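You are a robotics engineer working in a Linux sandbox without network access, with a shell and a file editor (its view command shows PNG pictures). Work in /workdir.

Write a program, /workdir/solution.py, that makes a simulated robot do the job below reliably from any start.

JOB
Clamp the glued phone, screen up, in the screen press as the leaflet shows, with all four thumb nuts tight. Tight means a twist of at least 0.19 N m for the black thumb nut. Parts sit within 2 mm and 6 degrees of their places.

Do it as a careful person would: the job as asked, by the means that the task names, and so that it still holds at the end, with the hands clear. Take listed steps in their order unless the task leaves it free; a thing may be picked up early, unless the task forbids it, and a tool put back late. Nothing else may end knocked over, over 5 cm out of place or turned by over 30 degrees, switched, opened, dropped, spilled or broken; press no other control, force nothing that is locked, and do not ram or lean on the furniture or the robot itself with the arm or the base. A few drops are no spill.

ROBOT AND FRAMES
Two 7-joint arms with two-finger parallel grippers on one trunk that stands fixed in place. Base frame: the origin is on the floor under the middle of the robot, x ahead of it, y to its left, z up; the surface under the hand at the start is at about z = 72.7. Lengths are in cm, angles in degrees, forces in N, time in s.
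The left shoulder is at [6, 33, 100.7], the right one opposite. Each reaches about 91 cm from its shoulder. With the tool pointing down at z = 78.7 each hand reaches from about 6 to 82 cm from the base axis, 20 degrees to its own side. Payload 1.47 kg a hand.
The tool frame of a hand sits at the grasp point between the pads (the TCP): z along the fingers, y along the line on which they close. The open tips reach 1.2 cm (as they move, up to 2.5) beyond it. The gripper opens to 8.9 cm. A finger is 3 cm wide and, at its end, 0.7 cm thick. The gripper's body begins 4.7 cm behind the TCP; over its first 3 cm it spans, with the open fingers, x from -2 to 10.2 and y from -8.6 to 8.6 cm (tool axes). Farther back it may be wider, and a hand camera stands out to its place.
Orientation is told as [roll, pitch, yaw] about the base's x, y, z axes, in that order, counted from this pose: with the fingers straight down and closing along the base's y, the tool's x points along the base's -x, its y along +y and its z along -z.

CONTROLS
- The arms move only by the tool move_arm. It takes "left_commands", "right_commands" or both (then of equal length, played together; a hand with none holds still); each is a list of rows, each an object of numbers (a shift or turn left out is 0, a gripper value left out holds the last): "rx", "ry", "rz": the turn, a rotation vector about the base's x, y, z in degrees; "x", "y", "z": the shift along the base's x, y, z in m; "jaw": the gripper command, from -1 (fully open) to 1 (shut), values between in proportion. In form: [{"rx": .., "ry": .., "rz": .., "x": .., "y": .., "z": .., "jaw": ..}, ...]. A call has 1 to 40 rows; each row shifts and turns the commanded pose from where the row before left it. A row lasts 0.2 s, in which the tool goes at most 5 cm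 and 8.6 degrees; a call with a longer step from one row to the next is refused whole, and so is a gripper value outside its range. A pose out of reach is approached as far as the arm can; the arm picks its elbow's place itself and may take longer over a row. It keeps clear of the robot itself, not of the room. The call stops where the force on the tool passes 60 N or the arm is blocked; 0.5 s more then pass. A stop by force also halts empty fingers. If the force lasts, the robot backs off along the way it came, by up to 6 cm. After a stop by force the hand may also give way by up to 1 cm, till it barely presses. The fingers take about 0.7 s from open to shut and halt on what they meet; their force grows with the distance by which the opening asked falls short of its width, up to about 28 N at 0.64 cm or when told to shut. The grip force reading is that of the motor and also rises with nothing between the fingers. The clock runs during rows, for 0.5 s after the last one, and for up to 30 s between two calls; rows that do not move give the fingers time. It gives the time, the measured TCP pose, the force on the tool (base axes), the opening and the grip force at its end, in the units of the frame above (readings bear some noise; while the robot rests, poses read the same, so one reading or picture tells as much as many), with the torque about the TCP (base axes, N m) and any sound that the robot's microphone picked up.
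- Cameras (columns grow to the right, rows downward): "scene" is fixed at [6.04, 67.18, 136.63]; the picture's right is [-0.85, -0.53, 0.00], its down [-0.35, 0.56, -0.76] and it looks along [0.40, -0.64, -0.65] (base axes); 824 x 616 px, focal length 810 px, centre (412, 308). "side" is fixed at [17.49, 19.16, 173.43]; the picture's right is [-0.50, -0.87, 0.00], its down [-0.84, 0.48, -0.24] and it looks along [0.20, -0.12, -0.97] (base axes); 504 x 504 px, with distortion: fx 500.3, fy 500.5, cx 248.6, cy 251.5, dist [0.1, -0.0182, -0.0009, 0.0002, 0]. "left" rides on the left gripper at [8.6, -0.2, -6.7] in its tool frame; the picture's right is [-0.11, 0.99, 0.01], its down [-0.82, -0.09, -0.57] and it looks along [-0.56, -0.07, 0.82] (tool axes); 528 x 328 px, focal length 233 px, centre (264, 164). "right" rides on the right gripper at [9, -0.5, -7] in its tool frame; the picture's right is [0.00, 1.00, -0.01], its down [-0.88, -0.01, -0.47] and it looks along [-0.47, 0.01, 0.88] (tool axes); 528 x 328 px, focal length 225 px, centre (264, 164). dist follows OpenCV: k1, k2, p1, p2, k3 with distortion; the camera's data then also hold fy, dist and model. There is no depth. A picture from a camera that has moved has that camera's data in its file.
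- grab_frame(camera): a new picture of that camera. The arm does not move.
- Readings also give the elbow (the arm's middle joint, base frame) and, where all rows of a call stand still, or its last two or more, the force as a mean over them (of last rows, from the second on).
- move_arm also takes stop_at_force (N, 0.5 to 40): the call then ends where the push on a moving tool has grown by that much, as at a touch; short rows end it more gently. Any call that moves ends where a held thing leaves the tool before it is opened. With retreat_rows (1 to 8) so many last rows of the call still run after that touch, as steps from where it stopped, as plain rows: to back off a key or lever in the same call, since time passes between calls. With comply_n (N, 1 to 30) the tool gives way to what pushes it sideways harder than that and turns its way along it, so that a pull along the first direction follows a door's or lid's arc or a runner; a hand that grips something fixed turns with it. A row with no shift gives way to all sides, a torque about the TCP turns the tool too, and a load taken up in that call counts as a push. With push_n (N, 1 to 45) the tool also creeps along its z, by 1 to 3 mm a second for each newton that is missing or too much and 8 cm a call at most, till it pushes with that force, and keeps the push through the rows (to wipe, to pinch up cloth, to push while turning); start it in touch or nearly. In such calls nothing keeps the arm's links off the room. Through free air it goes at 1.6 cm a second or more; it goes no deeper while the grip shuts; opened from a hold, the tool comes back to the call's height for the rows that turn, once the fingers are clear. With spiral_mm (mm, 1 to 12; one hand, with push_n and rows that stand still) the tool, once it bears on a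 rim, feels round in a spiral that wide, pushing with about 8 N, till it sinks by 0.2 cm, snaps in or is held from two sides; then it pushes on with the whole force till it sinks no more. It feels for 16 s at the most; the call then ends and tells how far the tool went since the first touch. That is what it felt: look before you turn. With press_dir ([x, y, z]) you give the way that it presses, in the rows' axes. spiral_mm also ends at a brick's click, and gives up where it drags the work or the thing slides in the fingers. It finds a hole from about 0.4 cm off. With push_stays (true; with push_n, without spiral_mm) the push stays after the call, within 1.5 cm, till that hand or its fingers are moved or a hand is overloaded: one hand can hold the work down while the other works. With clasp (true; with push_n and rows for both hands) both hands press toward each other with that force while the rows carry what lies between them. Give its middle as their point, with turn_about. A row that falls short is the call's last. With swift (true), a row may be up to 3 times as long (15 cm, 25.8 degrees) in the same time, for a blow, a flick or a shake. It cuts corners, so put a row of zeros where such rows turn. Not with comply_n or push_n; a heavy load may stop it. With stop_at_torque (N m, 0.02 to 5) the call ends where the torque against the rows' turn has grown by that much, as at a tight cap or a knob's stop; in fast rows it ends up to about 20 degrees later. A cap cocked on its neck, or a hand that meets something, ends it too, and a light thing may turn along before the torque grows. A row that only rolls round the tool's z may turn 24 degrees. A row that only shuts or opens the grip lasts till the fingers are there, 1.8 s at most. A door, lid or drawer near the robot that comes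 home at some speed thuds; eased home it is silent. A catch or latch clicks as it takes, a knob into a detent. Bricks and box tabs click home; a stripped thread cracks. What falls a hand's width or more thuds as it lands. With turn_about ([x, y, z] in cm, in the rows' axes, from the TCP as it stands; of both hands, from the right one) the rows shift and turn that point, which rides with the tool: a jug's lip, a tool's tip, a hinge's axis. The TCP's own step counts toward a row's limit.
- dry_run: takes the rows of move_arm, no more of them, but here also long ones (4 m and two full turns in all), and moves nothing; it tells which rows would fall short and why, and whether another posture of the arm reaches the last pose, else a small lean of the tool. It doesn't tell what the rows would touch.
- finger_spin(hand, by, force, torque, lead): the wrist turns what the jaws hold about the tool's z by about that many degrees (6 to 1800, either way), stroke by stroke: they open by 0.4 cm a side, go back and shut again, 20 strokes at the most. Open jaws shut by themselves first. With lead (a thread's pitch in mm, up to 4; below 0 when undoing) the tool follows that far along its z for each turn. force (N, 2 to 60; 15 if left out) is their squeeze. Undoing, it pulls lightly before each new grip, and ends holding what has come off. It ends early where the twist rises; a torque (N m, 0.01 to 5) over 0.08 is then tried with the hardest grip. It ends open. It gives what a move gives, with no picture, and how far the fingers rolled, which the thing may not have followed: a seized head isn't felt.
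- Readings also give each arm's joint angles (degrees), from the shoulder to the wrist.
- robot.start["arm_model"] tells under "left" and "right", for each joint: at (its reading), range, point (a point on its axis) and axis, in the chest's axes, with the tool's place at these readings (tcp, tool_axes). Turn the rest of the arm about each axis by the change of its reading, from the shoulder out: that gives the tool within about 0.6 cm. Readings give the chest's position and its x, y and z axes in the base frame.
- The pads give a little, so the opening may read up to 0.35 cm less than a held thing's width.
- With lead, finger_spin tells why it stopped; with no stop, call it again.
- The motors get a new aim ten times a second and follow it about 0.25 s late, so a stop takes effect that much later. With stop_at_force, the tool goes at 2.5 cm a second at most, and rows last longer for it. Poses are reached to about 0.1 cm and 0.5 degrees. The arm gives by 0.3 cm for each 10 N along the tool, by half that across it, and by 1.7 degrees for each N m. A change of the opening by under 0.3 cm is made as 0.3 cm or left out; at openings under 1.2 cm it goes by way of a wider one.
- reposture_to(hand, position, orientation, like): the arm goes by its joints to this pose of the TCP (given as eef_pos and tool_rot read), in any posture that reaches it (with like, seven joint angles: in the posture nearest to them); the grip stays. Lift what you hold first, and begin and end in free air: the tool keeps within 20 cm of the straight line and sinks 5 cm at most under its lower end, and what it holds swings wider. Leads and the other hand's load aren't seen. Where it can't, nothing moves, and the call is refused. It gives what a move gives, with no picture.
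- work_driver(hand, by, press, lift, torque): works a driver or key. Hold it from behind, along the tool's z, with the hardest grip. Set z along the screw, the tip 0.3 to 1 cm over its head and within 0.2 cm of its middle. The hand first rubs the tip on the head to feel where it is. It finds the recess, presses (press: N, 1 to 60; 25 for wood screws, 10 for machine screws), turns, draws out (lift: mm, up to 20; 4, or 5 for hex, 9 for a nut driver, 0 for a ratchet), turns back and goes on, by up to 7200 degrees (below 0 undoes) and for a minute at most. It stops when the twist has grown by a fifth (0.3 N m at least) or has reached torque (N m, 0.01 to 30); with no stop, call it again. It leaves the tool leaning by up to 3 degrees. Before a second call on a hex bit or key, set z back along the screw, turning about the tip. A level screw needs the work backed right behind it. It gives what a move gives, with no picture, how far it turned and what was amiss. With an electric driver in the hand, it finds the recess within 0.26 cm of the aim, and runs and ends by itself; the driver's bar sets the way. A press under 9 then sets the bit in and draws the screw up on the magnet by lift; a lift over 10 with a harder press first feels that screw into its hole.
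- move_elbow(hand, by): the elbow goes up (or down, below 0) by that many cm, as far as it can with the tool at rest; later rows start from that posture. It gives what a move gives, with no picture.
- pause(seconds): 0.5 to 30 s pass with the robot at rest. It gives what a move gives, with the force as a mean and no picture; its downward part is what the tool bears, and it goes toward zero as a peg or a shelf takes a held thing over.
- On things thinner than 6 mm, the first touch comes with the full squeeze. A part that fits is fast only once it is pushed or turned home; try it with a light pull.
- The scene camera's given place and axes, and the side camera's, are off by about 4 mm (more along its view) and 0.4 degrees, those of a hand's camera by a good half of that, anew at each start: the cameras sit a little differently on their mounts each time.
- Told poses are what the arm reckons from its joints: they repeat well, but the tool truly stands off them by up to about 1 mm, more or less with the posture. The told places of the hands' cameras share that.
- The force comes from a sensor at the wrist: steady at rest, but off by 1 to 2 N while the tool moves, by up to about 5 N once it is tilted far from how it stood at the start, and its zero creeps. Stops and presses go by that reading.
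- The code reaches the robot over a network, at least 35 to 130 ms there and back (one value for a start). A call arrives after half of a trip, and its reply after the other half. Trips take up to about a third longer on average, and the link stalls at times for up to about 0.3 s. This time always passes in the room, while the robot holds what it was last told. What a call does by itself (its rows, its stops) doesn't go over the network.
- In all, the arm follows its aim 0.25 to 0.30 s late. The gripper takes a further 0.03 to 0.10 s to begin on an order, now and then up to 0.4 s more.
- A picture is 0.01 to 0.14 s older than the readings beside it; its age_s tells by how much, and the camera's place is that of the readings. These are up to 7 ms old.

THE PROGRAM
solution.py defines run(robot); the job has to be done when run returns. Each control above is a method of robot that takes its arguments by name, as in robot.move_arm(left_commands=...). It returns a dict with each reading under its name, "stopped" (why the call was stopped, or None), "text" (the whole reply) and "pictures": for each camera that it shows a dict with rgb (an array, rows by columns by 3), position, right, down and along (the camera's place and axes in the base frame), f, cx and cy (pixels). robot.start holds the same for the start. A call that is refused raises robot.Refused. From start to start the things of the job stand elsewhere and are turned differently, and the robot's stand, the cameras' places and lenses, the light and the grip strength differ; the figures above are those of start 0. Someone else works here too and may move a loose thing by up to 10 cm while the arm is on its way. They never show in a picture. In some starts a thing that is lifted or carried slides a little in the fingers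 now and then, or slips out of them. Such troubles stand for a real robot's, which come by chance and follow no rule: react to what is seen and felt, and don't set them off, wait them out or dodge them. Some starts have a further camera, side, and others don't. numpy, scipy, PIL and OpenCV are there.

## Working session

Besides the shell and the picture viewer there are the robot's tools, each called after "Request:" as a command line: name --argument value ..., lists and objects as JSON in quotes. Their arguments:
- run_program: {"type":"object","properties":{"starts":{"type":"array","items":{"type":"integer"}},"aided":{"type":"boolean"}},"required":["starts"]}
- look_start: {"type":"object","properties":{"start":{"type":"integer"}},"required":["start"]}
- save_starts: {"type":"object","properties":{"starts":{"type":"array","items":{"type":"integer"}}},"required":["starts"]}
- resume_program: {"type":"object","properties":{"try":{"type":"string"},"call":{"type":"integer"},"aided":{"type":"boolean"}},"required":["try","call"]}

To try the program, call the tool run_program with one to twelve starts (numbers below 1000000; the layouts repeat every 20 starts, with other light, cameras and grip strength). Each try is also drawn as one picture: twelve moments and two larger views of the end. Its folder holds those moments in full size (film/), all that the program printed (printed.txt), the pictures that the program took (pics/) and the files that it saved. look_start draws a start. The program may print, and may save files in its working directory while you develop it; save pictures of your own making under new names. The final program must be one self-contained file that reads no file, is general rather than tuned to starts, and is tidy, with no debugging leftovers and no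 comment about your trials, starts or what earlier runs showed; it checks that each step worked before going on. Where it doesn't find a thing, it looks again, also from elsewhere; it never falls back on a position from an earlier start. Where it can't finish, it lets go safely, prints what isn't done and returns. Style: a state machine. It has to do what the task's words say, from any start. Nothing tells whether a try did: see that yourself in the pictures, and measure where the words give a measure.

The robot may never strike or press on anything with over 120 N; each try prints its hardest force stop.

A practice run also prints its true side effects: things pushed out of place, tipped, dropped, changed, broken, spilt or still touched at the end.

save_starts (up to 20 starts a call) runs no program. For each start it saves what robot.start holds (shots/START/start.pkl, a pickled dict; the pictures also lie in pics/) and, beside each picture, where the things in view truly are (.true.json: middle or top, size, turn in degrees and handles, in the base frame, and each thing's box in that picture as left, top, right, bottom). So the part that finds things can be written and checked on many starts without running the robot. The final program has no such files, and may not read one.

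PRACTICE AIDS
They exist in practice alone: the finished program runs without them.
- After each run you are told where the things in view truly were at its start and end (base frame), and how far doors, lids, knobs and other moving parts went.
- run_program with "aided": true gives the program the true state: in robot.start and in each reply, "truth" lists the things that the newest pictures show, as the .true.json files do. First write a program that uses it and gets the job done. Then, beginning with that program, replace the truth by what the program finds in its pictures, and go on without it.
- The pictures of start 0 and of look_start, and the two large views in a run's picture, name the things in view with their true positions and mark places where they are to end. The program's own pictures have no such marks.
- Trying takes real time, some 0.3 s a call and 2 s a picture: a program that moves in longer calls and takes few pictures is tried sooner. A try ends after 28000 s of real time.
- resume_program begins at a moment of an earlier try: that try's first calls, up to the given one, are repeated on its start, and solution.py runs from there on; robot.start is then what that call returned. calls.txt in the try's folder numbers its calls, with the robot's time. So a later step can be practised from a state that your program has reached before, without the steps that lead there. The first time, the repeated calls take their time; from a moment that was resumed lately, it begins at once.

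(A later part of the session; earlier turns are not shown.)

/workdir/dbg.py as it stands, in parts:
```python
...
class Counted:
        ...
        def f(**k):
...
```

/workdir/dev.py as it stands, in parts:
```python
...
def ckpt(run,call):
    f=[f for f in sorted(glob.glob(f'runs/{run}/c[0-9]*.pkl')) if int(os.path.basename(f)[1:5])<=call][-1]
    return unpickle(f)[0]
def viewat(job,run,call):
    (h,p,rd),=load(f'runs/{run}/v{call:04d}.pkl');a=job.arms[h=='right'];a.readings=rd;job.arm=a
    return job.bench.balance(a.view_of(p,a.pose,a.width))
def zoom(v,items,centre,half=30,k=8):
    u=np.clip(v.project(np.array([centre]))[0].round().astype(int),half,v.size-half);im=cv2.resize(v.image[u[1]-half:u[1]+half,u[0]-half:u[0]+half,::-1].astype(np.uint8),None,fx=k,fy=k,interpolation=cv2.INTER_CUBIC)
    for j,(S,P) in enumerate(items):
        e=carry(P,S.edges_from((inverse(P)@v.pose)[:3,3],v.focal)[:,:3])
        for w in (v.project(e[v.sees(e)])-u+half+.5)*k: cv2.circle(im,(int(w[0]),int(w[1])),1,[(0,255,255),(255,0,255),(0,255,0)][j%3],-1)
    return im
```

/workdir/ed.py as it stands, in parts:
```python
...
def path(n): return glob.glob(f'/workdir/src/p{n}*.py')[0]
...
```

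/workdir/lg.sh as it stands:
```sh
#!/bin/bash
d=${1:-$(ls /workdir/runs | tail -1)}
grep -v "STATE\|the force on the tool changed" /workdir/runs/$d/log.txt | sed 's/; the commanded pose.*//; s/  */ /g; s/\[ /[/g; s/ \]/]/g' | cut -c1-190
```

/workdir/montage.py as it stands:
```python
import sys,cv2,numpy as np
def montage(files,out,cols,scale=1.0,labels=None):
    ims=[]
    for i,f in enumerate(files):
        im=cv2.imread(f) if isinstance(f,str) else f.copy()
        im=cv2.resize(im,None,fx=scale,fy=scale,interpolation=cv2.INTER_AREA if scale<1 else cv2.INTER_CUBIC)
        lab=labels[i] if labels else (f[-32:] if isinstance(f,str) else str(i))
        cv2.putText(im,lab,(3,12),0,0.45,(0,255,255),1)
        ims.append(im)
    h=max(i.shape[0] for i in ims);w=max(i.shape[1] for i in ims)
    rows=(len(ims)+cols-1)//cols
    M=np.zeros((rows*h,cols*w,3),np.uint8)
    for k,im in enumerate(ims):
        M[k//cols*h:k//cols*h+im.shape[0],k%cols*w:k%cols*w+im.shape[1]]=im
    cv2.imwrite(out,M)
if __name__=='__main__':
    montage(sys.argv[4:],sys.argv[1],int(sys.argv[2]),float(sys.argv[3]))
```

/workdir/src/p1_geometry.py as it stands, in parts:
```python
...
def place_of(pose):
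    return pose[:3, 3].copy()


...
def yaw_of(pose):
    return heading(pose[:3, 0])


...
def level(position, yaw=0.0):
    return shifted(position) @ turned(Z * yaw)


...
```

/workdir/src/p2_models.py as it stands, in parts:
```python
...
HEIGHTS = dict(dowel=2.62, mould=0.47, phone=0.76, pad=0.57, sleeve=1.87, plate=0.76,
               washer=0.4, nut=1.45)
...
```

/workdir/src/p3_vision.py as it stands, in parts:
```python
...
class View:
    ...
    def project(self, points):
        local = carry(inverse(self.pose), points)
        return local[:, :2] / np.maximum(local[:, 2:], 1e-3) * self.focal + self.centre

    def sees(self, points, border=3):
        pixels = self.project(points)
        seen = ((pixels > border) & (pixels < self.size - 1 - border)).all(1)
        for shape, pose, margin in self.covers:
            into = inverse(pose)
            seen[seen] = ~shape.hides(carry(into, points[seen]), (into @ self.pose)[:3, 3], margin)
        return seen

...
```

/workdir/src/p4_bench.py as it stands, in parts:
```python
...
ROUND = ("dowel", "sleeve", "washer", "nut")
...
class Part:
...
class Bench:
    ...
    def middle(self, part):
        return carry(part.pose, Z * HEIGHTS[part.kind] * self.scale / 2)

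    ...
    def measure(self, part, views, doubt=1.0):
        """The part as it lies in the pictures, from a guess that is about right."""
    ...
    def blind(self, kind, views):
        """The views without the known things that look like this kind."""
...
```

```bash
cd /workdir && cat src/p3_vision.py; sed -n 1,104p src/p1_geometry.py | grep -n "^def \|^[A-Z]" 
```

```text
# ---------------------------------------------------------------- pictures

class View:
    """A picture with its camera's pose, and the things known to stand in its way."""

    def __init__(self, picture, pose=None):
        rgb = picture["rgb"]
        self.pose = camera_pose(picture) if pose is None else pose
        self.focal = picture["f"]
        self.centre = np.array([picture["cx"], picture["cy"]]) - 0.5
        self.size = np.array(rgb.shape[1::-1])
        if "dist" in picture:
            ideal = np.diag([self.focal, self.focal, 1.0])
            ideal[:2, 2] = self.centre
            lens = ideal.copy()
            lens[1, 1] = picture["fy"]
            rgb = cv2.undistort(rgb, lens, np.array(picture["dist"], float), None, ideal)
        self.image = cv2.GaussianBlur(rgb.astype(np.float32), (0, 0), 0.6)
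        steps = np.linalg.norm(np.diff(self.image[::4], axis=1), axis=2)
        self.grain = 0.7 + np.median(steps)
        self.covers = []  # (shape, pose, margin)
        self.grey = np.full(3, 140.0)  # the tray's colour in this picture
        self._features = {}

    def project(self, points):
        local = carry(inverse(self.pose), points)
        return local[:, :2] / np.maximum(local[:, 2:], 1e-3) * self.focal + self.centre

    def sees(self, points, border=3):
        pixels = self.project(points)
        seen = ((pixels > border) & (pixels < self.size - 1 - border)).all(1)
        for shape, pose, margin in self.covers:
            into = inverse(pose)
            seen[seen] = ~shape.hides(carry(into, points[seen]), (into @ self.pose)[:3, 3], margin)
        return seen

    @cached_property
    def clear(self):
        """A picture that is 1 where nothing known stands in the way, else 0."""
        columns, rows = (np.arange(1.5, n, 4) for n in self.size)
        rays = (lattice(rows, columns)[:, ::-1] - self.centre) / self.focal
        seen = self.sees(carry(self.pose, 100 * np.c_[rays, np.ones(len(rays))]), border=2)
        return cv2.resize(seen.reshape(len(rows), -1).astype(np.float32), self.size)

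    def without(self, outlines):
        """The same view, blind within the outline of each set of points."""
        view = copy.copy(self)
        view.clear = self.clear.copy()
        for points in outlines:
            ahead = points[carry(inverse(self.pose), points)[:, 2] > 2]
            if len(ahead):
                hull = cv2.convexHull(self.project(ahead).round().astype(np.int32))
                cv2.fillConvexPoly(view.clear, hull, 0)
                cv2.polylines(view.clear, [hull], True, 0, 4)
        return view

    def colours(self, points):
        """The colours at those of the points that are in sight."""
        pixels = self.project(points[self.sees(points)]).round().astype(int)
        return self.image[pixels[:, 1], pixels[:, 0]]

    def feature(self, kind):
        if kind not in self._features:
            self._features[kind] = likeness(kind, self.image, self.grey)
        return self._features[kind]


def camera_pose(picture):
    pose = shifted(picture["position"])
    axes = np.array([picture["right"], picture["down"], picture["along"]]).T
    pose[:3, :3] = Rotation.from_matrix(axes).as_matrix()
    return pose


def sample(image, pixels):
    pixels = np.ascontiguousarray(pixels, np.float32)
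    return cv2.remap(image, pixels, None, cv2.INTER_CUBIC, borderMode=cv2.BORDER_REPLICATE)


def likeness(kind, colours, grey):
    """How much colours look like a kind of thing: about 0 on the tray, 1 on the thing."""
    r, g, b = np.moveaxis(np.log((colours + 8) / (grey + 8)).astype(np.float32), -1, 0)
    if kind == "sleeve":
        return np.clip((r - g - 0.25) / 0.55, 0, 1.5)
    if kind == "dowel":
        return np.clip((np.minimum(r, g + 0.1) - b) / 0.6 - 3 * np.maximum(r - g - 0.5, 0), 0, 1.5)
    if kind == "mould":
        return np.clip(np.minimum(b - r - 0.2, 4 * (b - g) + 0.2) / 0.6, 0, 1.5)
    if kind == "table":
        return np.clip(np.minimum(g - r, 2 * (g - b) + 0.6) / 0.25, -0.5, 2.5)
    if kind == "washer":
        return np.clip((r + np.clip(r - b, -0.1, 0.2)) / 0.35, -1.5, 3)
    return -np.maximum(np.maximum(r, g), b) / 0.8


@dataclass
class Fit:
    pose: np.ndarray
    scale: float = 1.0
    score: float = 0.0  # the share of the edges in sight that the pictures bear out
    length: float = 0.0  # of the edges in sight, in pixels


class Profiles:
    """The strength of a picture's edges across each visible edge of a posed shape."""

    def __init__(self, view, shape, pose, scale, pivot, span, kind):
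        eye = (inverse(pose) @ view.pose)[:3, 3] / scale
        edges = shape.edges_from(eye, view.focal) * scale
        edges = edges[view.sees(carry(pose, edges[:, :3]))]
        self.count = len(edges)
        if not self.count:
            return
        points = carry(pose, edges[:, :3])
        pixels = view.project(points)
        along = (view.project(carry(pose, edges[:, :3] + 0.01 * edges[:, 3:])) - pixels) * 100
        self.length = np.minimum(np.linalg.norm(along, axis=1), 3.0)
        along = unit(along)
        self.across = along[:, ::-1] * [1, -1]
        self.step = 0.25 if span < 6 else 0.5
        gap = int(1 / self.step)
        offsets = np.arange(-np.ceil(span) - 0.5, np.ceil(span) + 0.6, self.step)
        self.offsets = offsets[gap // 2:-gap // 2]
        spots = pixels[:, None] + offsets[:, None] * self.across[:, None]
        image = view.image if kind is None else 70 * view.feature(kind)
        values = np.atleast_3d(sum(sample(image, spots + k * along[:, None]) for k in (-1, 0, 1)))
        self.slope = np.linalg.norm(values[:, gap:] - values[:, :-gap], axis=2) / 3 / view.grain
        local = carry(inverse(view.pose), points)
        moves = np.c_[self.across, -(self.across * local[:, :2]).sum(1) / local[:, 2]]
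        moves = moves * view.focal / local[:, 2:] @ view.pose[:3, :3].T
        self.jacobian = np.c_[moves, np.radians(np.cross(points - pivot, moves)),
                              (moves * (points - place_of(pose))).sum(1)]

    def merit(self, changes, blur):
        """How well the edges would meet after each of these changes of the pose."""
        strength = cv2.GaussianBlur(self.slope ** 2 / (self.slope ** 2 + 25), (31, 1), blur)
        column = (self.jacobian @ changes.T - self.offsets[0]) / self.step
        column = np.clip(column.round().astype(int), 0, len(self.offsets) - 1)
        return self.length @ np.take_along_axis(strength, column, 1)

    def nearest(self, width):
        """For each sample the offset of the likeliest edge, and how distinct that is."""
        slope, rows = self.slope, np.arange(self.count)
        peaks = (slope[:, 1:-1] >= slope[:, 2:]) & (slope[:, 1:-1] >= slope[:, :-2])
        rank = peaks * slope[:, 1:-1] * np.exp(-0.5 * (self.offsets[1:-1] / width) ** 2)
        best = rank.argmax(1) + 1
        a, b, c = (slope[rows, best + k] for k in (-1, 0, 1))
        between = np.clip(0.5 * (a - c) / np.minimum(a - 2 * b + c, -1e-6), -1, 1)
        return self.offsets[best] + self.step * between, np.clip((b - 0.9) / 1.3, 0, 1)


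def fit(shape, guess, views, shift, swing, kind=None, stretch=0.0, axes=np.eye(3),
        pivot=None, slack=0.25, noise=0.5):
    """Fit a shape's edges to pictures.

    shift, swing (along and about the axes) and stretch tell how far off the guess may be.
    kind names the colour that guides the first, coarse search. Each of several pictures
    may be off as a whole by slack pixels. shape may be a list, one for each picture.
    """
    shapes = shape if isinstance(shape, list) else [shape] * len(views)
    if pivot is None:
        pivot = carry(guess, shapes[0].middle)
    basis = np.zeros((7, 7))
    basis[:3, :3], basis[3:6, 3:6], basis[6, 6] = axes * shift, axes * swing, stretch

    def posed(state):
        change = basis @ state[:7]
        return shifted(change[:3]) @ turned(change[3:6], pivot) @ guess, 1 + change[6]

    def measure(state, span, colour):
        found = [Profiles(v, s, *posed(state), pivot, span, colour) for v, s in zip(views, shapes)]
        return [(i, p) for i, p in enumerate(found) if p.count]

    state = np.zeros(7 + 2 * len(views))
    profiles = measure(state, 2, None)
    if not profiles:
        return Fit(guess)
    doubt = max(np.linalg.norm(p.jacobian @ basis, axis=1).mean() for _, p in profiles)
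    trials = np.random.default_rng(0).normal(size=(700, 7))
    trials[0], breadth = 0, 1.2
    while doubt * breadth > 1.0:
        changes = trials * breadth
        profiles = measure(state, np.clip(3 * doubt * breadth, 6, 45), kind)
        merit = sum(p.merit(changes @ basis.T, 1 + 0.4 * doubt * breadth) for _, p in profiles)
        merit = merit * (1 - 0.01 * ((state[:7] + changes)[:, basis.any(0)] ** 2).sum(1))
        state[:7] += changes[merit.argmax()]
        breadth *= 0.4
    for width, colour in ((2.0, kind), (1.5, kind), (1.2, None), (0.9, None), (0.9, None)):
        rows = []
        for i, p in measure(state, 5, colour):
            jacobian = np.zeros((p.count, len(state)))
            jacobian[:, :7] = p.jacobian @ basis
            jacobian[:, 7 + 2 * i:9 + 2 * i] = p.across * slack * (len(views) > 1)
            rows.append(np.c_[np.transpose(p.nearest(width)), p.length, jacobian])
        if not rows:
            return Fit(guess)
        rows = np.vstack(rows)
        (offset, distinct, length), jacobian = rows[:, :3].T, rows[:, 3:]
        offset = offset + jacobian[:, :7] @ state[:7]
        for tolerance in width * np.array([1.0, 0.7, 0.5, 0.4]):
            miss = offset - jacobian @ state
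            weight = distinct * length / 3 / noise ** 2 / (1 + (miss / tolerance) ** 2)
            normal = jacobian.T @ (jacobian * weight[:, None]) + np.eye(len(state))
            state = np.linalg.solve(normal, jacobian.T @ (weight * offset))
    met = np.clip(1.5 - np.abs(offset - jacobian @ state), 0, 1)
    return Fit(*posed(state), (met * distinct) @ length / length.sum(), length.sum())


def chart_of(views, kind, points):
    """How much each of a grid of points looks like a kind of thing in the pictures."""
    total, weights = np.zeros((2,) + points.shape[:2], np.float32)
    for view in views:
        pixels = view.project(points.reshape(-1, 3)).reshape(*points.shape[:2], 2).clip(-9, 9999)
        look = place_of(view.pose) - points
        weight = (sample(view.clear, pixels) > 0.9) * (look[..., 2] / (look ** 2).sum(2)) ** 3
        total += weight * sample(view.feature(kind), pixels)
        weights += weight
    return total / np.maximum(weights, 1e-20)


def stands_out(chart, box, yaw, band, cell):
    """For each cell, how much a box there (a disc, without hy) differs from the band round it."""
    mx, my, hx, hy = box
    reach = int((np.hypot(abs(mx) + hx, abs(my) + hy) + band) / cell) + 1
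    rows, columns = np.mgrid[-reach:reach + 1, -reach:reach + 1] * cell
    c, s = np.cos(np.radians(yaw)), np.sin(np.radians(yaw))
    x, y = np.abs(c * rows + s * columns - mx), np.abs(c * columns - s * rows - my)
    out = np.maximum(x - hx, y - hy) if hy else np.hypot(x, y) - hx
    inner, outer = (out < 0) & (out > -2 * band), (out > 0.3 * band) & (out < band)
    return cv2.filter2D(chart, -1, inner / inner.sum() - outer / outer.sum())


def peaks(scores, floor, apart, most):
    """(layer, row, column) of the highest places in a stack of charts."""
    best = scores.max(0)
    rows, columns = np.nonzero((best > floor) & (best >= cv2.dilate(best, np.ones((apart, apart)))))
    order = np.argsort(-best[rows, columns])[:most]
    return [(scores[:, r, c].argmax(), r, c) for r, c in zip(rows[order], columns[order])]


def overlap(views, kind, points):
    """How well the outline of these points agrees with a patch of the kind's colour."""
    common, either = 0.0, 1e-6
    for view in views:
        pixels = view.project(points)
        band = int(0.5 * view.focal / np.linalg.norm(points[0] - place_of(view.pose))) + 1
        low = np.clip(pixels.min(0) - band - 1, 0, view.size).astype(int)
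        high = np.clip(pixels.max(0) + band + 2, 0, view.size).astype(int)
        if (high - low).min() < 3 or np.abs(pixels).max() > 2000:
            continue
        hull = cv2.convexHull(((pixels - low) * 16).astype(np.int32))
        inner = cv2.fillConvexPoly(np.zeros((high - low)[::-1], np.uint8), hull, 1, shift=4)
        outer = cv2.dilate(inner, np.ones((2 * band + 1,) * 2)) - inner
        window = np.s_[low[1]:high[1], low[0]:high[0]]
        like, clear = view.feature(kind)[window], view.clear[window] > 0.9
        if (inner * clear).sum() > 10 and (outer * clear).sum() > 10:
            around = np.percentile(like[(outer > 0) & clear], 40)
            contrast = max(np.percentile(like[(inner > 0) & clear], 60) - around, 0.5)
            patch = (like > around + contrast / 2) & clear
            common += (inner * patch).sum()
            either += (inner * clear).sum() + (outer * patch).sum()
    return common / either


3:Dowels, mould, phone, foam pad, stop sleeves, pressure plate, washers, thumb nuts.
5:Each hand's camera is calibrated on its own fingers. Every thing is then located by
21:X, Y, Z = np.eye(3)
24:def unit(v):
28:def wrap(angle):
32:def shifted(vector):
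38:def turned(vector, about=(0, 0, 0)):
45:def inverse(pose):
49:def carry(pose, points):
53:def place_of(pose):
57:def turn_between(a, b):
62:def distance(a, b):
66:def angle_between(u, v):
70:def swing_between(u, v):
75:def heading(v):
79:def yaw_of(pose):
83:def tilt_of(pose):
87:def level(position, yaw=0.0):
91:def compass(count):
97:def spread(low, high, step):
101:def lattice(*axes):
```

```bash
cd /workdir && for s in 1 4 5 8 9 10 12 13 14 16 19; do echo == $s; ./lg.sh 034_start$s | awk '/MOVE/{p=($3=="pad")} p' | grep -v "stock\|press\|again\|touch" | cut -c1-150; done
```

```text
== 1
[373] MOVE pad left 3.221 relays 0 [73.25 24.93 75.63] yaw/lean [175. 20. 175. 20.] seat 0
[375] seen [-0.04 0.03 0.] 0.0 [0.96 0.96] [0. -0. 0.] 0.93
[377] seen [-0.02 0. 0.] 0.0 [0.96 0.96] [-0.01 0. 0.] 0.912
[379] down [-0.02 0.07 0.03]
[380] SETBACK the fingers did not get the pad 
[401] MOVE pad left 3.217 relays 0 [73.28 25.03 75.63] yaw/lean [176. 20. 175. 20.] seat 0
[403] seen [0.01 -0.02 0.] 0.0 [0.98 0.96] [-0. -0. 0.] 0.956
[405] seen [-0.02 0. 0.] 0.0 [0.97 0.96] [-0. 0. 0.] 0.925
[407] down [0.02 -0.01 -0.01]
[408] grip -0.66 0.3 [0.2 -0.3 -1.]
[411] pad end [-0.31 0. 0.68] [0. 11.97 0.01] 0.983
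[414] pad end [0.05 0.04 0.67] [-0. 11.11 -0.02] 0.912
[426] entry [0.01 -0.07 0.09] [0.06 -0.41 0.04] depth 0.491 [0. -0.6 2.7] 901.5
[440] check pad [0.09 0.02 0.] [-1.95 0.86 -0.32] 0.921 939.1
== 4
[282] MOVE pad left 1.978 relays 0 [63.87 31.16 74.12] yaw/lean [187. 10. 187. 10.] seat 0
[284] seen [-0.1 -0.07 0.] 0.0 [1. 0.97] [0. 0. 0.] 0.994
[286] seen [-0.02 0.03 0.] 0.0 [1. 0.97] [0.01 0.01 0.] 0.99
[288] down [-0.02 -0.06 -0.02]
[289] grip -0.63 0.5 [0.8 0.2 -0.1]
[292] pad end [-0.18 0.02 0.6] [0. 11.58 -0.06] 0.959
[295] pad end [-0.1 -0.03 0.62] [0. 4.58 -0.04] 0.914
[306] entry [0.04 0.01 0.02] [0.2 0.02 -0.12] depth 0.49 [-0.6 1.2 3.3] 555.0
[319] check pad [0. 0.01 0.] [0.4 0.22 0.15] 0.938 585.2
== 5
[233] MOVE pad left 4.132 relays 0 [68.1 12.21 73.86] yaw/lean [167. 10. 167. 10.] seat 0
[235] seen [-0.08 -0.07 0.] 0.0 [0.97 0.97] [-0. 0. 0.] 0.935
[237] seen [-0.06 -0.01 0.] 0.0 [0.97 0.96] [0.01 -0.01 0.] 0.949
[239] down [0.04 -0.01 -0.03]
[240] grip -0.585 0.4 [0. -0.4 0.]
[243] pad end [-0.32 0.06 0.65] [-0. 11.48 0.03] 0.895
[246] pad end [0.23 0.01 0.73] [-0. 2.78 0.06] 0.965
[254] entry [0.06 -0.09 0.26] [-0.12 -0.08 -0.04] depth 0.468 [-0.6 -0.5 3.3] 485.0
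[255] sunk [0.07 -0.07 0.25] [-0.14 -0.17 0.06] depth 0.468 [-0.7 -0.8 5.5] 487.4
[256] SETBACK the pad did not go down 
[259] pad end [-0.09 0.03 0.5] [0. 16.28 -0.07] 0.568
[259] SETBACK the pad is not seen in the fingers 
[263] put down [0. 0.04 -0.52]
[284] MOVE pad left 4.175 relays 0 [68.23 12.14 73.86] yaw/lean [168. 10. 167. 10.] seat 0
[286] seen [-0.08 -0.07 0.] 0.0 [0.99 0.97] [-0. -0. 0.] 0.983
[288] seen [-0.08 0. 0.] 0.0 [0.98 0.96] [0. 0. 0.] 0.941
[290] down [0.07 -0.07 -0.01]
[291] grip -0.555 0.2 [0.1 -0.2 0.]
[294] pad end [-0.12 0.01 0.57] [0. 4.08 -0.08] 0.858
[297] pad end [-0.05 -0.03 0.61] [0. 2.67 -0.12] 0.891
[316] entry [0. -0.04 0.24] [0. 0. -0.13] depth 0.468 [-1.3 1. 3.3] 607.2
[317] sunk [0.01 -0.05 0.23] [-0.14 -0.17 -0.04] depth 0.468 [-0.6 -0.4 4.7] 609.6
[331] check pad [0.03 -0.03 0.] [0.08 1.2 -0.46] 0.935 646.0
== 8
[216] MOVE pad right 1.932 relays 0 [53.9 10.83 75.37] yaw/lean [175. 0. 175. 0.] seat 0
[218] seen [0.02 -0.1 0.] 0.0 [0.99 0.92] [-0. -0. 0.] 0.985
[220] seen [-0.01 0. 0.] 0.0 [0.99 0.92] [0.01 -0.01 0.] 0.971
[222] down [0.01 0.02 -0.03]
[223] grip -0.556 0.4 [0. 0.1 0.4]
[224] SETBACK the pad did not come up 
[245] MOVE pad right 1.932 relays 0 [54.01 10.81 75.37] yaw/lean [174. 0. 175. 0.] seat 0
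[247] seen [-0.01 -0.11 0.] 0.0 [0.99 0.93] [-0. -0. 0.] 0.978
[249] seen [-0.01 0.03 0.] 0.0 [0.98 0.93] [0.03 0.01 0.] 0.97
[251] down [-0.01 -0.02 -0.06]
[252] grip -0.556 0.1 [0. 0.1 0.6]
[255] pad end [-0.07 -0.04 0.57] [-0. 9.28 0.11] 0.898
[258] pad end [-0.1 -0.01 0.59] [0. 8.65 0.05] 0.902
[269] entry [0. 0.06 0.14] [-0.02 -0.2 -0.04] depth 0.465 [-0.9 1.1 3.3] 512.8
[282] check pad [0.04 0.03 0.] [-1.71 0.82 0.02] 0.904 541.2
== 9
[283] MOVE pad left 1.352 relays 0 [48.48 26. 73.86] yaw/lean [190. 0. 190. 0.] seat 0
[285] seen [-0. 0. 0.] 0.0 [0.97 0.95] [0. -0. 0.] 0.939
[287] seen [-0.06 -0.02 0.] 0.0 [0.96 0.95] [0.04 0. 0.] 0.898
[289] down [-0.01 -0.03 0.04]
[290] grip -0.615 0.6 [-0.4 0.3 -0.4]
[293] pad end [-0.13 -0.01 0.41] [0. 11.54 0.04] 0.94
[296] pad end [-0.16 -0.02 0.4] [-0. 13.01 -0.04] 0.93
[313] entry [0.02 -0.04 0.06] [-0.02 0.1 -0.06] depth 0.461 [-1.6 1. 3.7] 655.4
[326] check pad [0.06 -0.03 0.] [-0.64 0. 0.47] 0.903 685.5
== 10
[209] MOVE pad left 2.574 relays 0 [61.92 20.09 74.14] yaw/lean [183. 10. 182. 10.] seat 0
[211] seen [0.02 -0. 0.] 0.0 [0.99 0.97] [-0. 0. 0.] 0.971
[213] seen [0.01 0.01 0.] 0.0 [0.98 0.97] [-0.01 0.01 0.] 0.955
[215] down [0. -0.08 0.01]
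[216] grip -0.637 0.1 [0. -0.5 -0.3]
[219] pad end [-0.09 -0.05 0.7] [-0. 5.39 0.07] 0.865
[222] pad end [-0.07 -0.04 0.73] [-0. 5.09 0.06] 0.911
[235] entry [0.04 -0.01 0.1] [-0.2 -0.01 0.11] depth 0.472 [-0.7 -0.1 3.7] 471.5
[249] check pad [0.02 0. 0.] [-0.91 0.8 0.02] 0.864 507.6
== 12
[279] MOVE pad left 1.617 relays 0 [55.5 22.33 74.69] yaw/lean [191. -0. 191. 0.] seat 0
[281] seen [0. 0.32 -0.04] 5.043 [0.96 0.92] [-0.03 0. -0.05] 0.969
[283] seen [-0.17 -0.02 -0.18] 0.0 [0.98 0.92] [0.02 0. 0.] 0.956
[285] down [-0.08 0.02 -0.03]
[286] grip -0.562 0.2 [-0.4 -0.3 0.6]
[289] pad end [-0.08 -0.01 0.34] [-0. 10.42 -0.08] 0.931
[292] pad end [-0.05 -0.02 0.36] [0. 9.91 -0.08] 0.941
[306] entry [0. 0.01 0.13] [0.02 -0.1 0.04] depth 0.458 [-0.8 0.7 3.1] 528.3
[319] check pad [0.12 -0.04 0.] [0.78 0.65 0.72] 0.937 558.4
== 13
[200] MOVE pad left 1.551 relays 0 [56.12 22.52 75.25] yaw/lean [172. 0. 172. 0.] seat 0
[202] seen [-0.01 -0.05 0.] 0.0 [0.99 0.96] [0. -0. 0.] 0.981
[204] seen [-0.07 0.02 0.] 0.0 [0.98 0.96] [0.01 -0. 0.] 0.948
[206] down [-0.01 0.01 -0.05]
[207] grip -0.604 0.5 [0.2 -0.3 0.2]
[210] pad end [-0.1 -0.05 0.34] [0. 14.62 -0.12] 0.86
[213] pad end [-0.05 0. 0.37] [-0. 8.82 -0.06] 0.893
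[223] entry [0.03 -0.04 0.18] [-0.11 -0.09 -0.01] depth 0.487 [0.1 -0.4 2.7] 418.1
[224] sunk [0.04 -0.04 0.17] [-0.11 -0.09 -0.01] depth 0.487 [-0.5 0.4 4.6] 420.5
[237] check pad [0.05 -0.01 0.] [0.79 0.65 0.09] 0.904 450.0
== 14
[219] MOVE pad left 1.424 relays 0 [72.08 28.54 75.24] yaw/lean [167. 0. 166. 0.] seat 0
[221] seen [-0.02 -0.07 0.] 0.0 [1. 0.95] [0. -0. 0.] 0.995
[223] seen [-0.05 0.03 0.] 0.0 [0.99 0.94] [0.04 -0.01 0.] 0.982
[225] down [-0.04 -0.03 0.04]
[226] grip -0.535 1.1 [0.2 -0.4 -0.1]
[227] SETBACK the pad did not come up 
[248] MOVE pad left 1.433 relays 0 [72.11 28.56 75.24] yaw/lean [166. 0. 166. 0.] seat 0
[250] seen [0.01 -0.12 0.] 0.0 [1. 0.96] [0. 0. 0.] 0.994
[252] seen [-0.11 0.02 0.] 0.0 [0.98 0.95] [0.02 -0.01 0.] 0.957
[254] down [-0.07 0.06 0.02]
[255] grip -0.615 0.2 [-0.1 -0.3 -0.2]
[258] pad end [-0.11 -0.03 0.41] [0. 8.77 -0.22] 0.904
[261] pad end [-0.16 -0.01 0.36] [-0. 11.8 0.03] 0.945
[278] entry [0.05 -0.06 0.08] [-0.14 -0.17 0.24] depth 0.463 [-1.8 0.4 3.8] 551.8
[291] check pad [0.08 -0.08 0.] [0.39 0.46 -0.21] 0.873 581.6
== 16
[309] MOVE pad left 2.169 relays 0 [49.26 30.86 74.11] yaw/lean [178. 0. 179. 0.] seat 0
[311] seen [-0.03 0.31 -0.04] 2.129 [0.98 0.94] [-0.04 0.01 -0.07] 0.97
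[313] seen [-0.06 0.02 -0.07] 0.0 [0.99 0.95] [0.02 -0. 0.] 0.977
[315] down [-0.01 -0.03 0.]
[316] grip -0.615 0.6 [-0.7 0. 0.5]
[319] pad end [-0.08 -0.02 0.39] [0. 10.21 -0.01] 0.928
[322] pad end [-0.06 -0.02 0.42] [-0. 9.1 0.05] 0.941
[337] entry [0.03 0.04 0.18] [0. 0.1 0.09] depth 0.47 [-0.6 0. 0.6] 595.5
[338] sunk [0.06 0.02 0.08] [0.1 -0. 0.09] depth 0.47 [-1.5 0. 5.7] 598.0
[351] check pad [0.03 0.01 0.] [0.93 0.7 0.29] 0.914 627.8
== 19
[210] MOVE pad left 12.219 relays 1 [65.84 18.64 73.74] yaw/lean [188. 10. 188. 10.] seat None
[212] seen [0. -0.01 0.] 0.0 [0.97 0.94] [0. -0. 0.] 0.935
[214] seen [0.02 0.02 0.] 0.0 [0.96 0.93] [-0. 0.01 0.] 0.912
[216] down [0.01 -0.03 -0.03]
[217] SETBACK the fingers did not get the pad 
[236] SETBACK no pad is to be seen 
[256] MOVE pad left 12.613 relays 1 [65.91 18.65 73.74] yaw/lean [188. 0. 188. 0.] seat None
[258] seen [-0. -0.01 0.] 0.0 [0.99 0.92] [0. 0. 0.] 0.978
[260] seen [-0.01 0. 0.] 0.0 [0.96 0.91] [0. 0. 0.] 0.882
[262] down [0.06 0.01 -0.02]
[263] grip -0.616 0.1 [0.2 0.1 -0.1]
[266] pad end [-0.16 -0.02 0.43] [0. 13.29 -0.18] 0.888
[269] pad end [-0.13 -0. 0.38] [-0. 13.26 -0.03] 0.901
[271] put down [-0.05 -0.02 -0.45]
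[275] MOVE pad right 3.324 relays 0 [68.28 1.62 73.74] yaw/lean [188. 10. 188. 10.] seat 0
[277] seen [-0.02 0.04 0.] 0.0 [0.97 0.94] [-0. -0. 0.] 0.943
[279] seen [-0.02 -0.01 0.] 0.0 [0.97 0.94] [0.05 0. 0.] 0.938
[281] down [-0.02 -0.05 -0.05]
[282] grip -0.616 0.1 [0.1 0.3 0.]
[285] pad end [-0.12 0. 0.44] [-0. 13.52 -0.03] 0.945
[288] pad end [-0.05 0.03 0.54] [0. 4.75 -0.07] 0.903
[298] entry [0.08 0.04 -0.] [-0.17 -0.23 -0.19] depth 0.49 [0.4 -0.5 3.] 585.1
[311] check pad [0.07 0.04 0.] [-1.59 0.48 -0.03] 0.878 614.0
```

```bash
cd /workdir && ./lg.sh 034_start1 | grep "stock nut\|MOVE nut\|SETB" | cut -c1-170; echo; ./lg.sh 034_start12 | grep "stock sleeve\|MOVE sleeve\|SETB"| cut -c1-170;  echo; ./lg.sh 034_start13 | grep "stock washer\|MOVE washer\|SETB"| cut -c1-170; echo; ./lg.sh 034_start19 | grep "stock pad\|SETB"| cut -c1-170; echo;  ./lg.sh 034_start9 | grep "stock dowel\|SETB"| cut -c1-170; cat t17.py
```

```text
[50] stock nut [62.53 -39.63 75.28] t0 q0.98 [52.15 -13.62 75.28] t0 q0.96 [56.47 -41.11 74.51] t0 q0.91 [68.29 -34.51 75.28] t0 q0.89
[87] SETBACK the dowel is not home 
[106] stock nut [52.16 -13.59 75.28] t0 q0.89 [68.3 -34.49 75.28] t0 q0.87 [56.48 -41.06 74.51] t0 q0.85
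[171] SETBACK stopped in row 15 (right hand): the arm was blocked
[194] stock nut [68.33 -34.51 75.28] t0 q0.90 [52.18 -13.6 75.28] t0 q0.90 [56.5 -41.05 74.51] t0 q0.84
[231] stock nut [68.29 -34.48 75.28] t0 q1.00 [62.59 -39.57 75.28] t0 q1.00 [56.47 -41.07 74.51] t0 q0.94 [52.16 -13.6 75.28] t0 q0.94
[380] SETBACK the fingers did not get the pad 
[399] stock nut [52.16 -13.6 75.28] t0 q0.91 [68.3 -34.49 75.28] t0 q0.89 [56.47 -41.06 74.51] t0 q0.86
[692] MOVE nut right 0.001 relays 0 [68.3 -34.49 75.28] yaw/lean [175. 0. 207. 0.] seat 3
[758] MOVE nut right 0.011 relays 0 [52.16 -13.6 75.28] yaw/lean [190. 0. 207. 0.] seat 1
[817] MOVE nut right 2.038 relays 0 [56.47 -41.06 74.51] yaw/lean [130. 10. 192. 10.] seat 2
[923] SETBACK no nut is to be seen 
[942] stock nut
[942] SETBACK no nut is to be seen 
[961] stock nut [62.63 -39.54 75.28] t0 q1.00
[962] MOVE nut right 1.728 relays 0 [62.63 -39.54 75.28] yaw/lean [220. 20. 205. 20.] seat 0

[22] SETBACK the press or its leaflet is not to be seen 
[71] stock sleeve [48.53 4.06 74.34] t0 q0.86 [38.94 4.81 73.62] t0 q0.86 [36.93 14.68 73.62] t0 q0.86
[320] MOVE sleeve left 3.32 relays 0 [38.94 4.81 73.62] yaw/lean [146. 0. 101. 0.] seat 3
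[348] MOVE sleeve left 3.545 relays 0 [36.93 14.68 73.62] yaw/lean [146. 0. 101. 0.] seat 0
[377] MOVE sleeve right 3.565 relays 0 [48.53 4.06 74.34] yaw/lean [221. 0. 281. 0.] seat 1
[397] SETBACK no sleeve is to be seen 
[416] stock sleeve
[416] SETBACK no sleeve is to be seen 
[435] stock sleeve [42.58 27.18 73.62] t0 q0.99
[437] MOVE sleeve left 5.205 relays 0 [42.58 27.18 73.62] yaw/lean [101. 20. 101. 20.] seat 2
[555] SETBACK the washer is not where it was seen 

[49] stock washer [40.84 -23.05 75.16] t0 q0.70 [39.1 -35.24 75.16] t0 q0.69 [41.65 -17.07 75.16] t0 q0.66
[388] MOVE washer right 1.771 relays 0 [41.65 -17.07 75.16] yaw/lean [202. 0. 232. 0.] seat 3
[411] MOVE washer right 1.835 relays 0 [40.84 -23.05 75.16] yaw/lean [202. 0. 217. 0.] seat 0
[432] MOVE washer right 2.237 relays 0 [39.1 -35.24 75.16] yaw/lean [262. 0. 217. 0.] seat 1
[452] SETBACK no washer is to be seen 
[471] stock washer [40.01 -29.21 75.16] t0 q0.73
[473] MOVE washer right 1.99 relays 0 [40.01 -29.21 75.16] yaw/lean [142. 0. 202. 0.] seat 2

[50] stock pad [65.84 18.64 73.74] t0 q0.84
[217] SETBACK the fingers did not get the pad 
[236] stock pad
[236] SETBACK no pad is to be seen 
[255] stock pad [65.91 18.65 73.74] t0 q0.86 [44.18 -9.21 73.12] t1 q0.59 [69.11 -10.88 74.56] t4 q0.52 [44.47 -12.33 72.9] t1 q0.50 [44.7 -13.86 72.91] t1 q0.50
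[316] SETBACK the sleeve is not where it was seen 

[49] stock dowel [32.09 6.68 73.38] t0 q0.88
[92] SETBACK no dowel is to be seen 
[111] stock dowel [38.48 -15.4 73.42] t0 q0.51
[137] SETBACK the dowel is not home 
[156] stock dowel [59.12 -2.75 74.49] t90 q0.76
[413] SETBACK the hand fell short 
[435] SETBACK the hand fell short 
[457] SETBACK the hand fell short 
[479] SETBACK the hand fell short 
from dev import *
ims=[];L=[]
def ortho(B,V,z,xs,ys):
    g=carry(B.kit,lattice(xs,ys,[z])*B.scale).reshape(len(xs),len(ys),3)
    tot=np.zeros(g.shape,np.float32);W=np.zeros(g.shape[:2],np.float32)
    for v in V:
        px=v.project(g.reshape(-1,3)).reshape(*g.shape[:2],2).clip(-9,9999);look=place_of(v.pose)-g
        w=(sample(v.clear,px)>.9)*(look[...,2]/np.linalg.norm(look,axis=2))**30
        tot+=w[...,None]*sample(v.image,px);W+=w
    return np.ascontiguousarray((tot/np.maximum(W,1e-30)[...,None]).clip(0,255).astype(np.uint8)[...,::-1])
if __name__=='__main__':
  xs,ys=np.arange(14,-19,-.1),np.arange(36,-36,-.1)
  for r,a,b in (('032_start3',273,292),('032_start1',175,194),('032_start9',237,256),('032_start13',389,408),('032_start2',272,291),('032_start6',436,456)):
    job=ckpt(r,a);B=job.bench
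    V=[viewat(job,r,int(f[-8:-4])) for f in sorted(glob.glob(f'runs/{r}/v*.pkl')) if a<int(f[-8:-4])<=b]
    im=ortho(B,V,RISER_TOP,xs,ys)
    for p in holders_shape().cloud: cv2.circle(im,(int((36-p[1])*10),int((14-p[0])*10)),0,(0,255,255),-1)
    ims.append(im);L.append(r)
  montage(ims,'tmp/m.png',2,1.0,L)
```

```bash
cd /workdir && cat > t22.py <<'E'
from dev import *
def views(r,b):
    job=ckpt(r,b);F=[int(f[-8:-4]) for f in sorted(glob.glob(f'runs/{r}/v*.pkl'))]
    a=max(int(os.path.basename(f)[1:5]) for f in glob.glob(f'runs/{r}/c*SEARCH.pkl') if int(os.path.basename(f)[1:5])<b)
    return job,[viewat(job,r,c) for c in F if a<c<=b]
CASES=[('034_start1',942,'nut',[62.6,-39.55,75.28]),('034_start12',416,'sleeve',[42.58,27.18,73.62]),('034_start13',49,'washer',[40.01,-29.21,75.16]),('034_start19',236,'pad',[65.91,18.65,73.74]),('034_start9',49,'dowel',[38.48,-15.4,73.42]),('034_start4',585,'washer',[62.4,-23.6,73.85]),('034_start7',150,'plate',[45.3,-27.46,74.79]),('034_start7',131,'sleeve',[31.4,39.6,74.58])]
if __name__=='__main__':
  ims=[];L=[]
  for r,b,k,c in CASES:
    job,V=views(r,b);B=job.bench;c=np.array(c)
    W=sorted([v for v in V if (np.abs(v.project(c[None])[0]-v.centre)<v.centre).all()],key=lambda v:np.linalg.norm(place_of(v.pose)-c))
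    g=Part(k,level(c-Z*HEIGHTS[k]/2*B.scale,yaw_of(B.kit)));m=B.measure(g,B.blind(k,V))
    print(r,k,len(V),len(W),[bool(v.sees(c[None])[0]) for v in W],m.detail,m.quality,B.middle(m))
    for v in (W+W[:1]*3)[:3]: ims.append(zoom(v,[],c,half=30 if k in ROUND else 100,k=4 if k in ROUND else 1.2));L.append(r[9:]+k)
  montage(ims,'tmp/m.png',6,1.0,L)
E
python t22.py
```

```text
034_start1 nut 8 5 [True, True, True, True, True] (np.float64(0.9615635417480933), np.float64(0.7881584003121268)) 0.9246044448191372 [ 62.65 -39.56  75.28]
034_start12 sleeve 8 3 [True, False, True] (np.float64(0.9065285785452698), np.float64(0.5982608685247637)) 0.7023531861560113 [42.58 27.2  73.62]
034_start13 washer 8 6 [True, True, True, False, True, True] (np.float64(0.9074800649866005), np.float64(0.6419019311724354)) 0.755170174616988 [ 40.   -29.17  75.16]
034_start19 pad 8 4 [True, True, False, False] (np.float64(0.6797927838059451), np.float64(0.740075734981063)) 0.46211822891463644 [65.87 18.48 73.87]
034_start9 dowel 8 4 [True, True, True, False] (np.float64(0.7695518037160803), np.float64(0.5917874381840883)) 0.5006606087204706 [ 38.43 -15.37  73.56]
034_start4 washer 8 6 [True, True, True, True, True, True] (np.float64(0.661019443721626), np.float64(0.43589743567389877)) 0.27209135460870093 [ 62.2  -23.52  73.41]
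034_start7 plate 8 5 [True, True, True, True, True] (np.float64(0.2813656271135983), np.float64(0.3619967206482061)) 0.04094007917232529 [ 44.77 -27.5   74.42]
034_start7 sleeve 8 4 [True, False, True, True] (np.float64(0.6841598823841935), np.float64(0.6340347661170771)) 0.423965230369029 [31.46 39.83 74.58]
```

View /workdir/tmp/m.png

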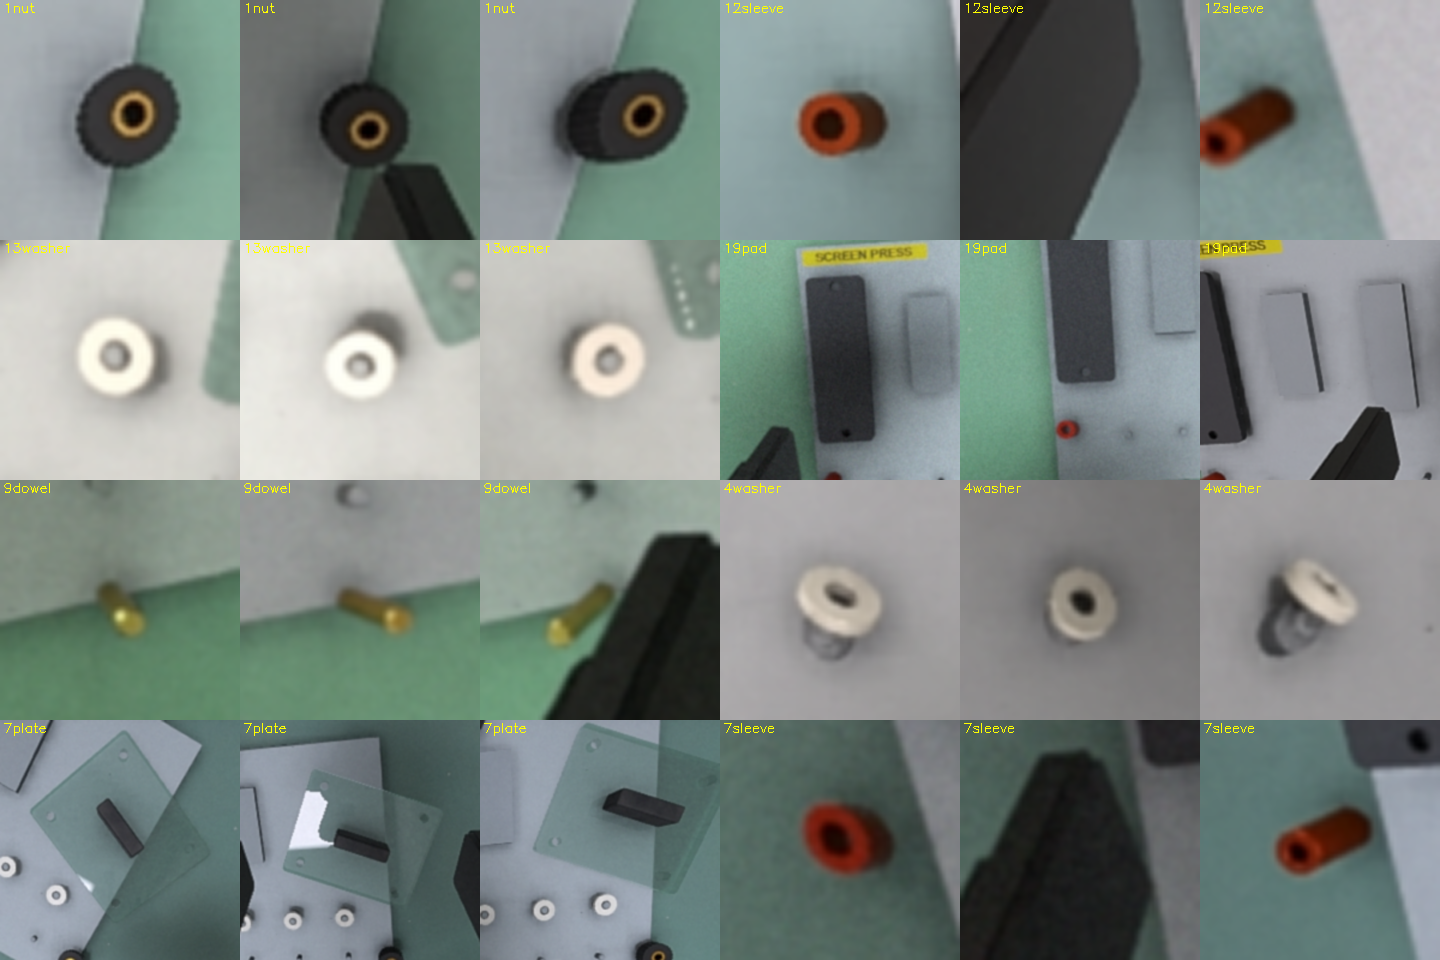

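```bash
cd /workdir && for k in phone washer; do for s in 1 4 5 8 10 12 13 14 16 19; do echo -n "$k $s: "; ./lg.sh 034_start$s | awk -v k=$k '/MOVE/{p=($3==k)} p' | grep "\] grip\|left the tool" | grep -v SETB| sed 's/.*left the tool.*/LOST/; s/.*grip //' | tr '\n' ';' ; echo; done; done; ./lg.sh 034_start5 | grep -B8 -A6 "SETBACK.*left the tool" | grep -v "stock nut" | cut -c1-170
```

```text
phone 1: 0.047 23.3 [-0.2 0. -0.2];0.047 27.7 [0.3 -0.3 -0.6];
phone 4: 0.087 22.3 [-0.1 0.4 2.3];LOST;0.087 22.7 [0.9 0.4 0.3];
phone 5: 0.069 23.7 [0. 0.3 0.1];
phone 8: 0.048 27.7 [0.1 0. 0.2];
phone 10: 0.086 27.8 [-0.3 -0.2 -0.3];
phone 12: 0.055 22.7 [-0.7 -0.6 1.];
phone 13: 0.033 27.9 [0.2 -0.6 0.2];
phone 14: 0.071 22.3 [-0.2 -0.2 0.4];
phone 16: 0.069 22.6 [-0.5 -0.1 0.2];
phone 19: 0.068 27.5 [-0.1 0.3 0.1];0.068 27.4 [0.4 0.3 -0.6];
washer 1: 0.044 27.1 [-0.3 0.5 1.8];-0.156 28.1 [-0.3 0.8 1.8];-0.156 22.2 [-0.3 1. 1.4];0.044 27.2 [-0.5 0.8 1.4];
washer 4: -0.093 22.0 [-0.6 -0.3 2.2];LOST;-0.013 22.1 [0.4 0.1 -0.2];-0.123 18.9 [0.3 -0.1 -0.1];-0.013 22.0 [0.6 0.1 0.6];LOST;
washer 5: 0.002 28.3 [-0.4 -0.3 0.];-0.118 28.0 [-0.4 -0.1 -0.1];0.032 28.5 [-0.5 -0.1 -0.1];-0.118 27.9 [-0.5 -0.3 0.];LOST;-0.088 27.8 [-1.3 -0.2 2.6];LOST;0.032 22.2 [-0.3 -0.2 1.2];
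washer 8: -0.027 21.8 [-0.4 -0.2 0.6];-0.027 22.2 [-0.3 -0.2 0.4];0.063 28.3 [0.1 -0.5 0.6];-0.067 22.5 [0.1 -0.2 0.7];
washer 10: 0.022 21.9 [3.6 3.4 0.];0.022 27.5 [0.7 0.4 0.4];0.022 27.4 [0.8 0.6 0.3];-0.058 27.5 [0.9 0.3 0.6];0.022 27.5 [0.6 0.3 0.6];
washer 12: -0.038 16.3 [0.5 -0.2 0.1];-0.038 16.9 [0.4 -0.1 0.1];0.052 21.8 [0.4 -0.2 0.1];0.002 22.3 [0.4 -0.3 0.1];
washer 13: 0.051 27.9 [-0.4 0.1 0.5];0.011 27.5 [-0.3 0.3 0.5];0.011 27.6 [0.1 0.1 0.5];-0.059 27.4 [0.1 0.2 0.2];
washer 14: -0.108 18.5 [0.3 -0.1 -0.2];0.022 19.1 [-0.2 -0.2 -0.2];0.022 20.7 [0. 0.1 0.2];0.022 21.8 [0.1 -0.2 -0.4];
washer 16: -0.009 22.1 [0. -0.1 0.1];-0.049 17.4 [-0.4 0.2 0.3];-0.009 19.7 [-0.9 -0.1 0.4];0.041 22.4 [-0.5 0. 0.3];
washer 19: 0.04 28.4 [0.1 -0.1 -0.1];0.04 27.6 [0.2 0. -0.4];-0.08 22.1 [0.2 0.2 0.];-0.06 21.8 [-0.1 0. 0.1];
[523] check washer [-0.03 0.05 0.] [-0.2 0.05 0.] 0.781 968.1
[524] MOVE washer right 2.203 relays 0 [46.62 -41.52 73.78] yaw/lean [137. 0. 197. 0.] seat 0
[526] seen [-0.15 0.02 -0.35] 0.177 [0.92 0.74] [-0.01 0.01 -0.04] 0.849
[528] seen [0.12 -0.12 0.35] 0.0 [0.92 0.61] [-0.01 -0. 0.] 0.758
[530] down [0.03 -0.05 -0.]
[531] grip -0.118 27.9 [-0.5 -0.3 0.]
[533] stop: stopped in row 8 (right hand): the held thing left the tool
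[533] short [58.25 -25.07 84.58] [66.73 -13.09 84.63] [-0.08 -0.31 25.15] [5.6 19.6 3.2 112.6 -1.3 48. 17.9]
[533] SETBACK stopped in row 8 (right hand): the held thing left the tool
[552] again [0.17 -0.06 0.] 0.045 0.75 0
[552] stock washer [56.09 -24.86 73.02] t0 q0.79
[554] MOVE washer right 1.876 relays 0 [56.09 -24.86 73.02] yaw/lean [257. 0. 197. 0.] seat 0
[556] seen [-0.22 0.09 0.] 0.0 [0.89 0.72] [-0. 0.01 0.] 0.776
[558] seen [-0.01 -0.01 0.] 0.0 [0.9 0.71] [-0.01 -0. 0.] 0.839
[560] down [-0.04 -0.01 -0.02]
[561] grip -0.088 27.8 [-1.3 -0.2 2.6]
[563] stop: stopped in row 13 (right hand): the held thing left the tool
[563] short [66.72 -13.06 84.67] [66.73 -13.09 84.63] [0.07 0.12 -0.05] [38.6 43.4 -28.9 79.7 21.9 62.4 -10.6]
[563] SETBACK stopped in row 13 (right hand): the held thing left the tool
[582] again [-0.01 0.01 0.] 0.011 0.69 0
[582] stock washer [61.72 -10.83 76.89] t0 q0.74
[584] MOVE washer right 1.608 relays 0 [61.72 -10.83 76.89] yaw/lean [197. 0. 197. 0.] seat 0
[586] seen [-0.14 0.01 0.] 0.0 [0.93 0.58] [-0. -0. 0.] 0.725
[588] seen [-0. -0.02 0.] 0.0 [0.98 0.57] [-0.01 -0.02 0.] 0.766
```

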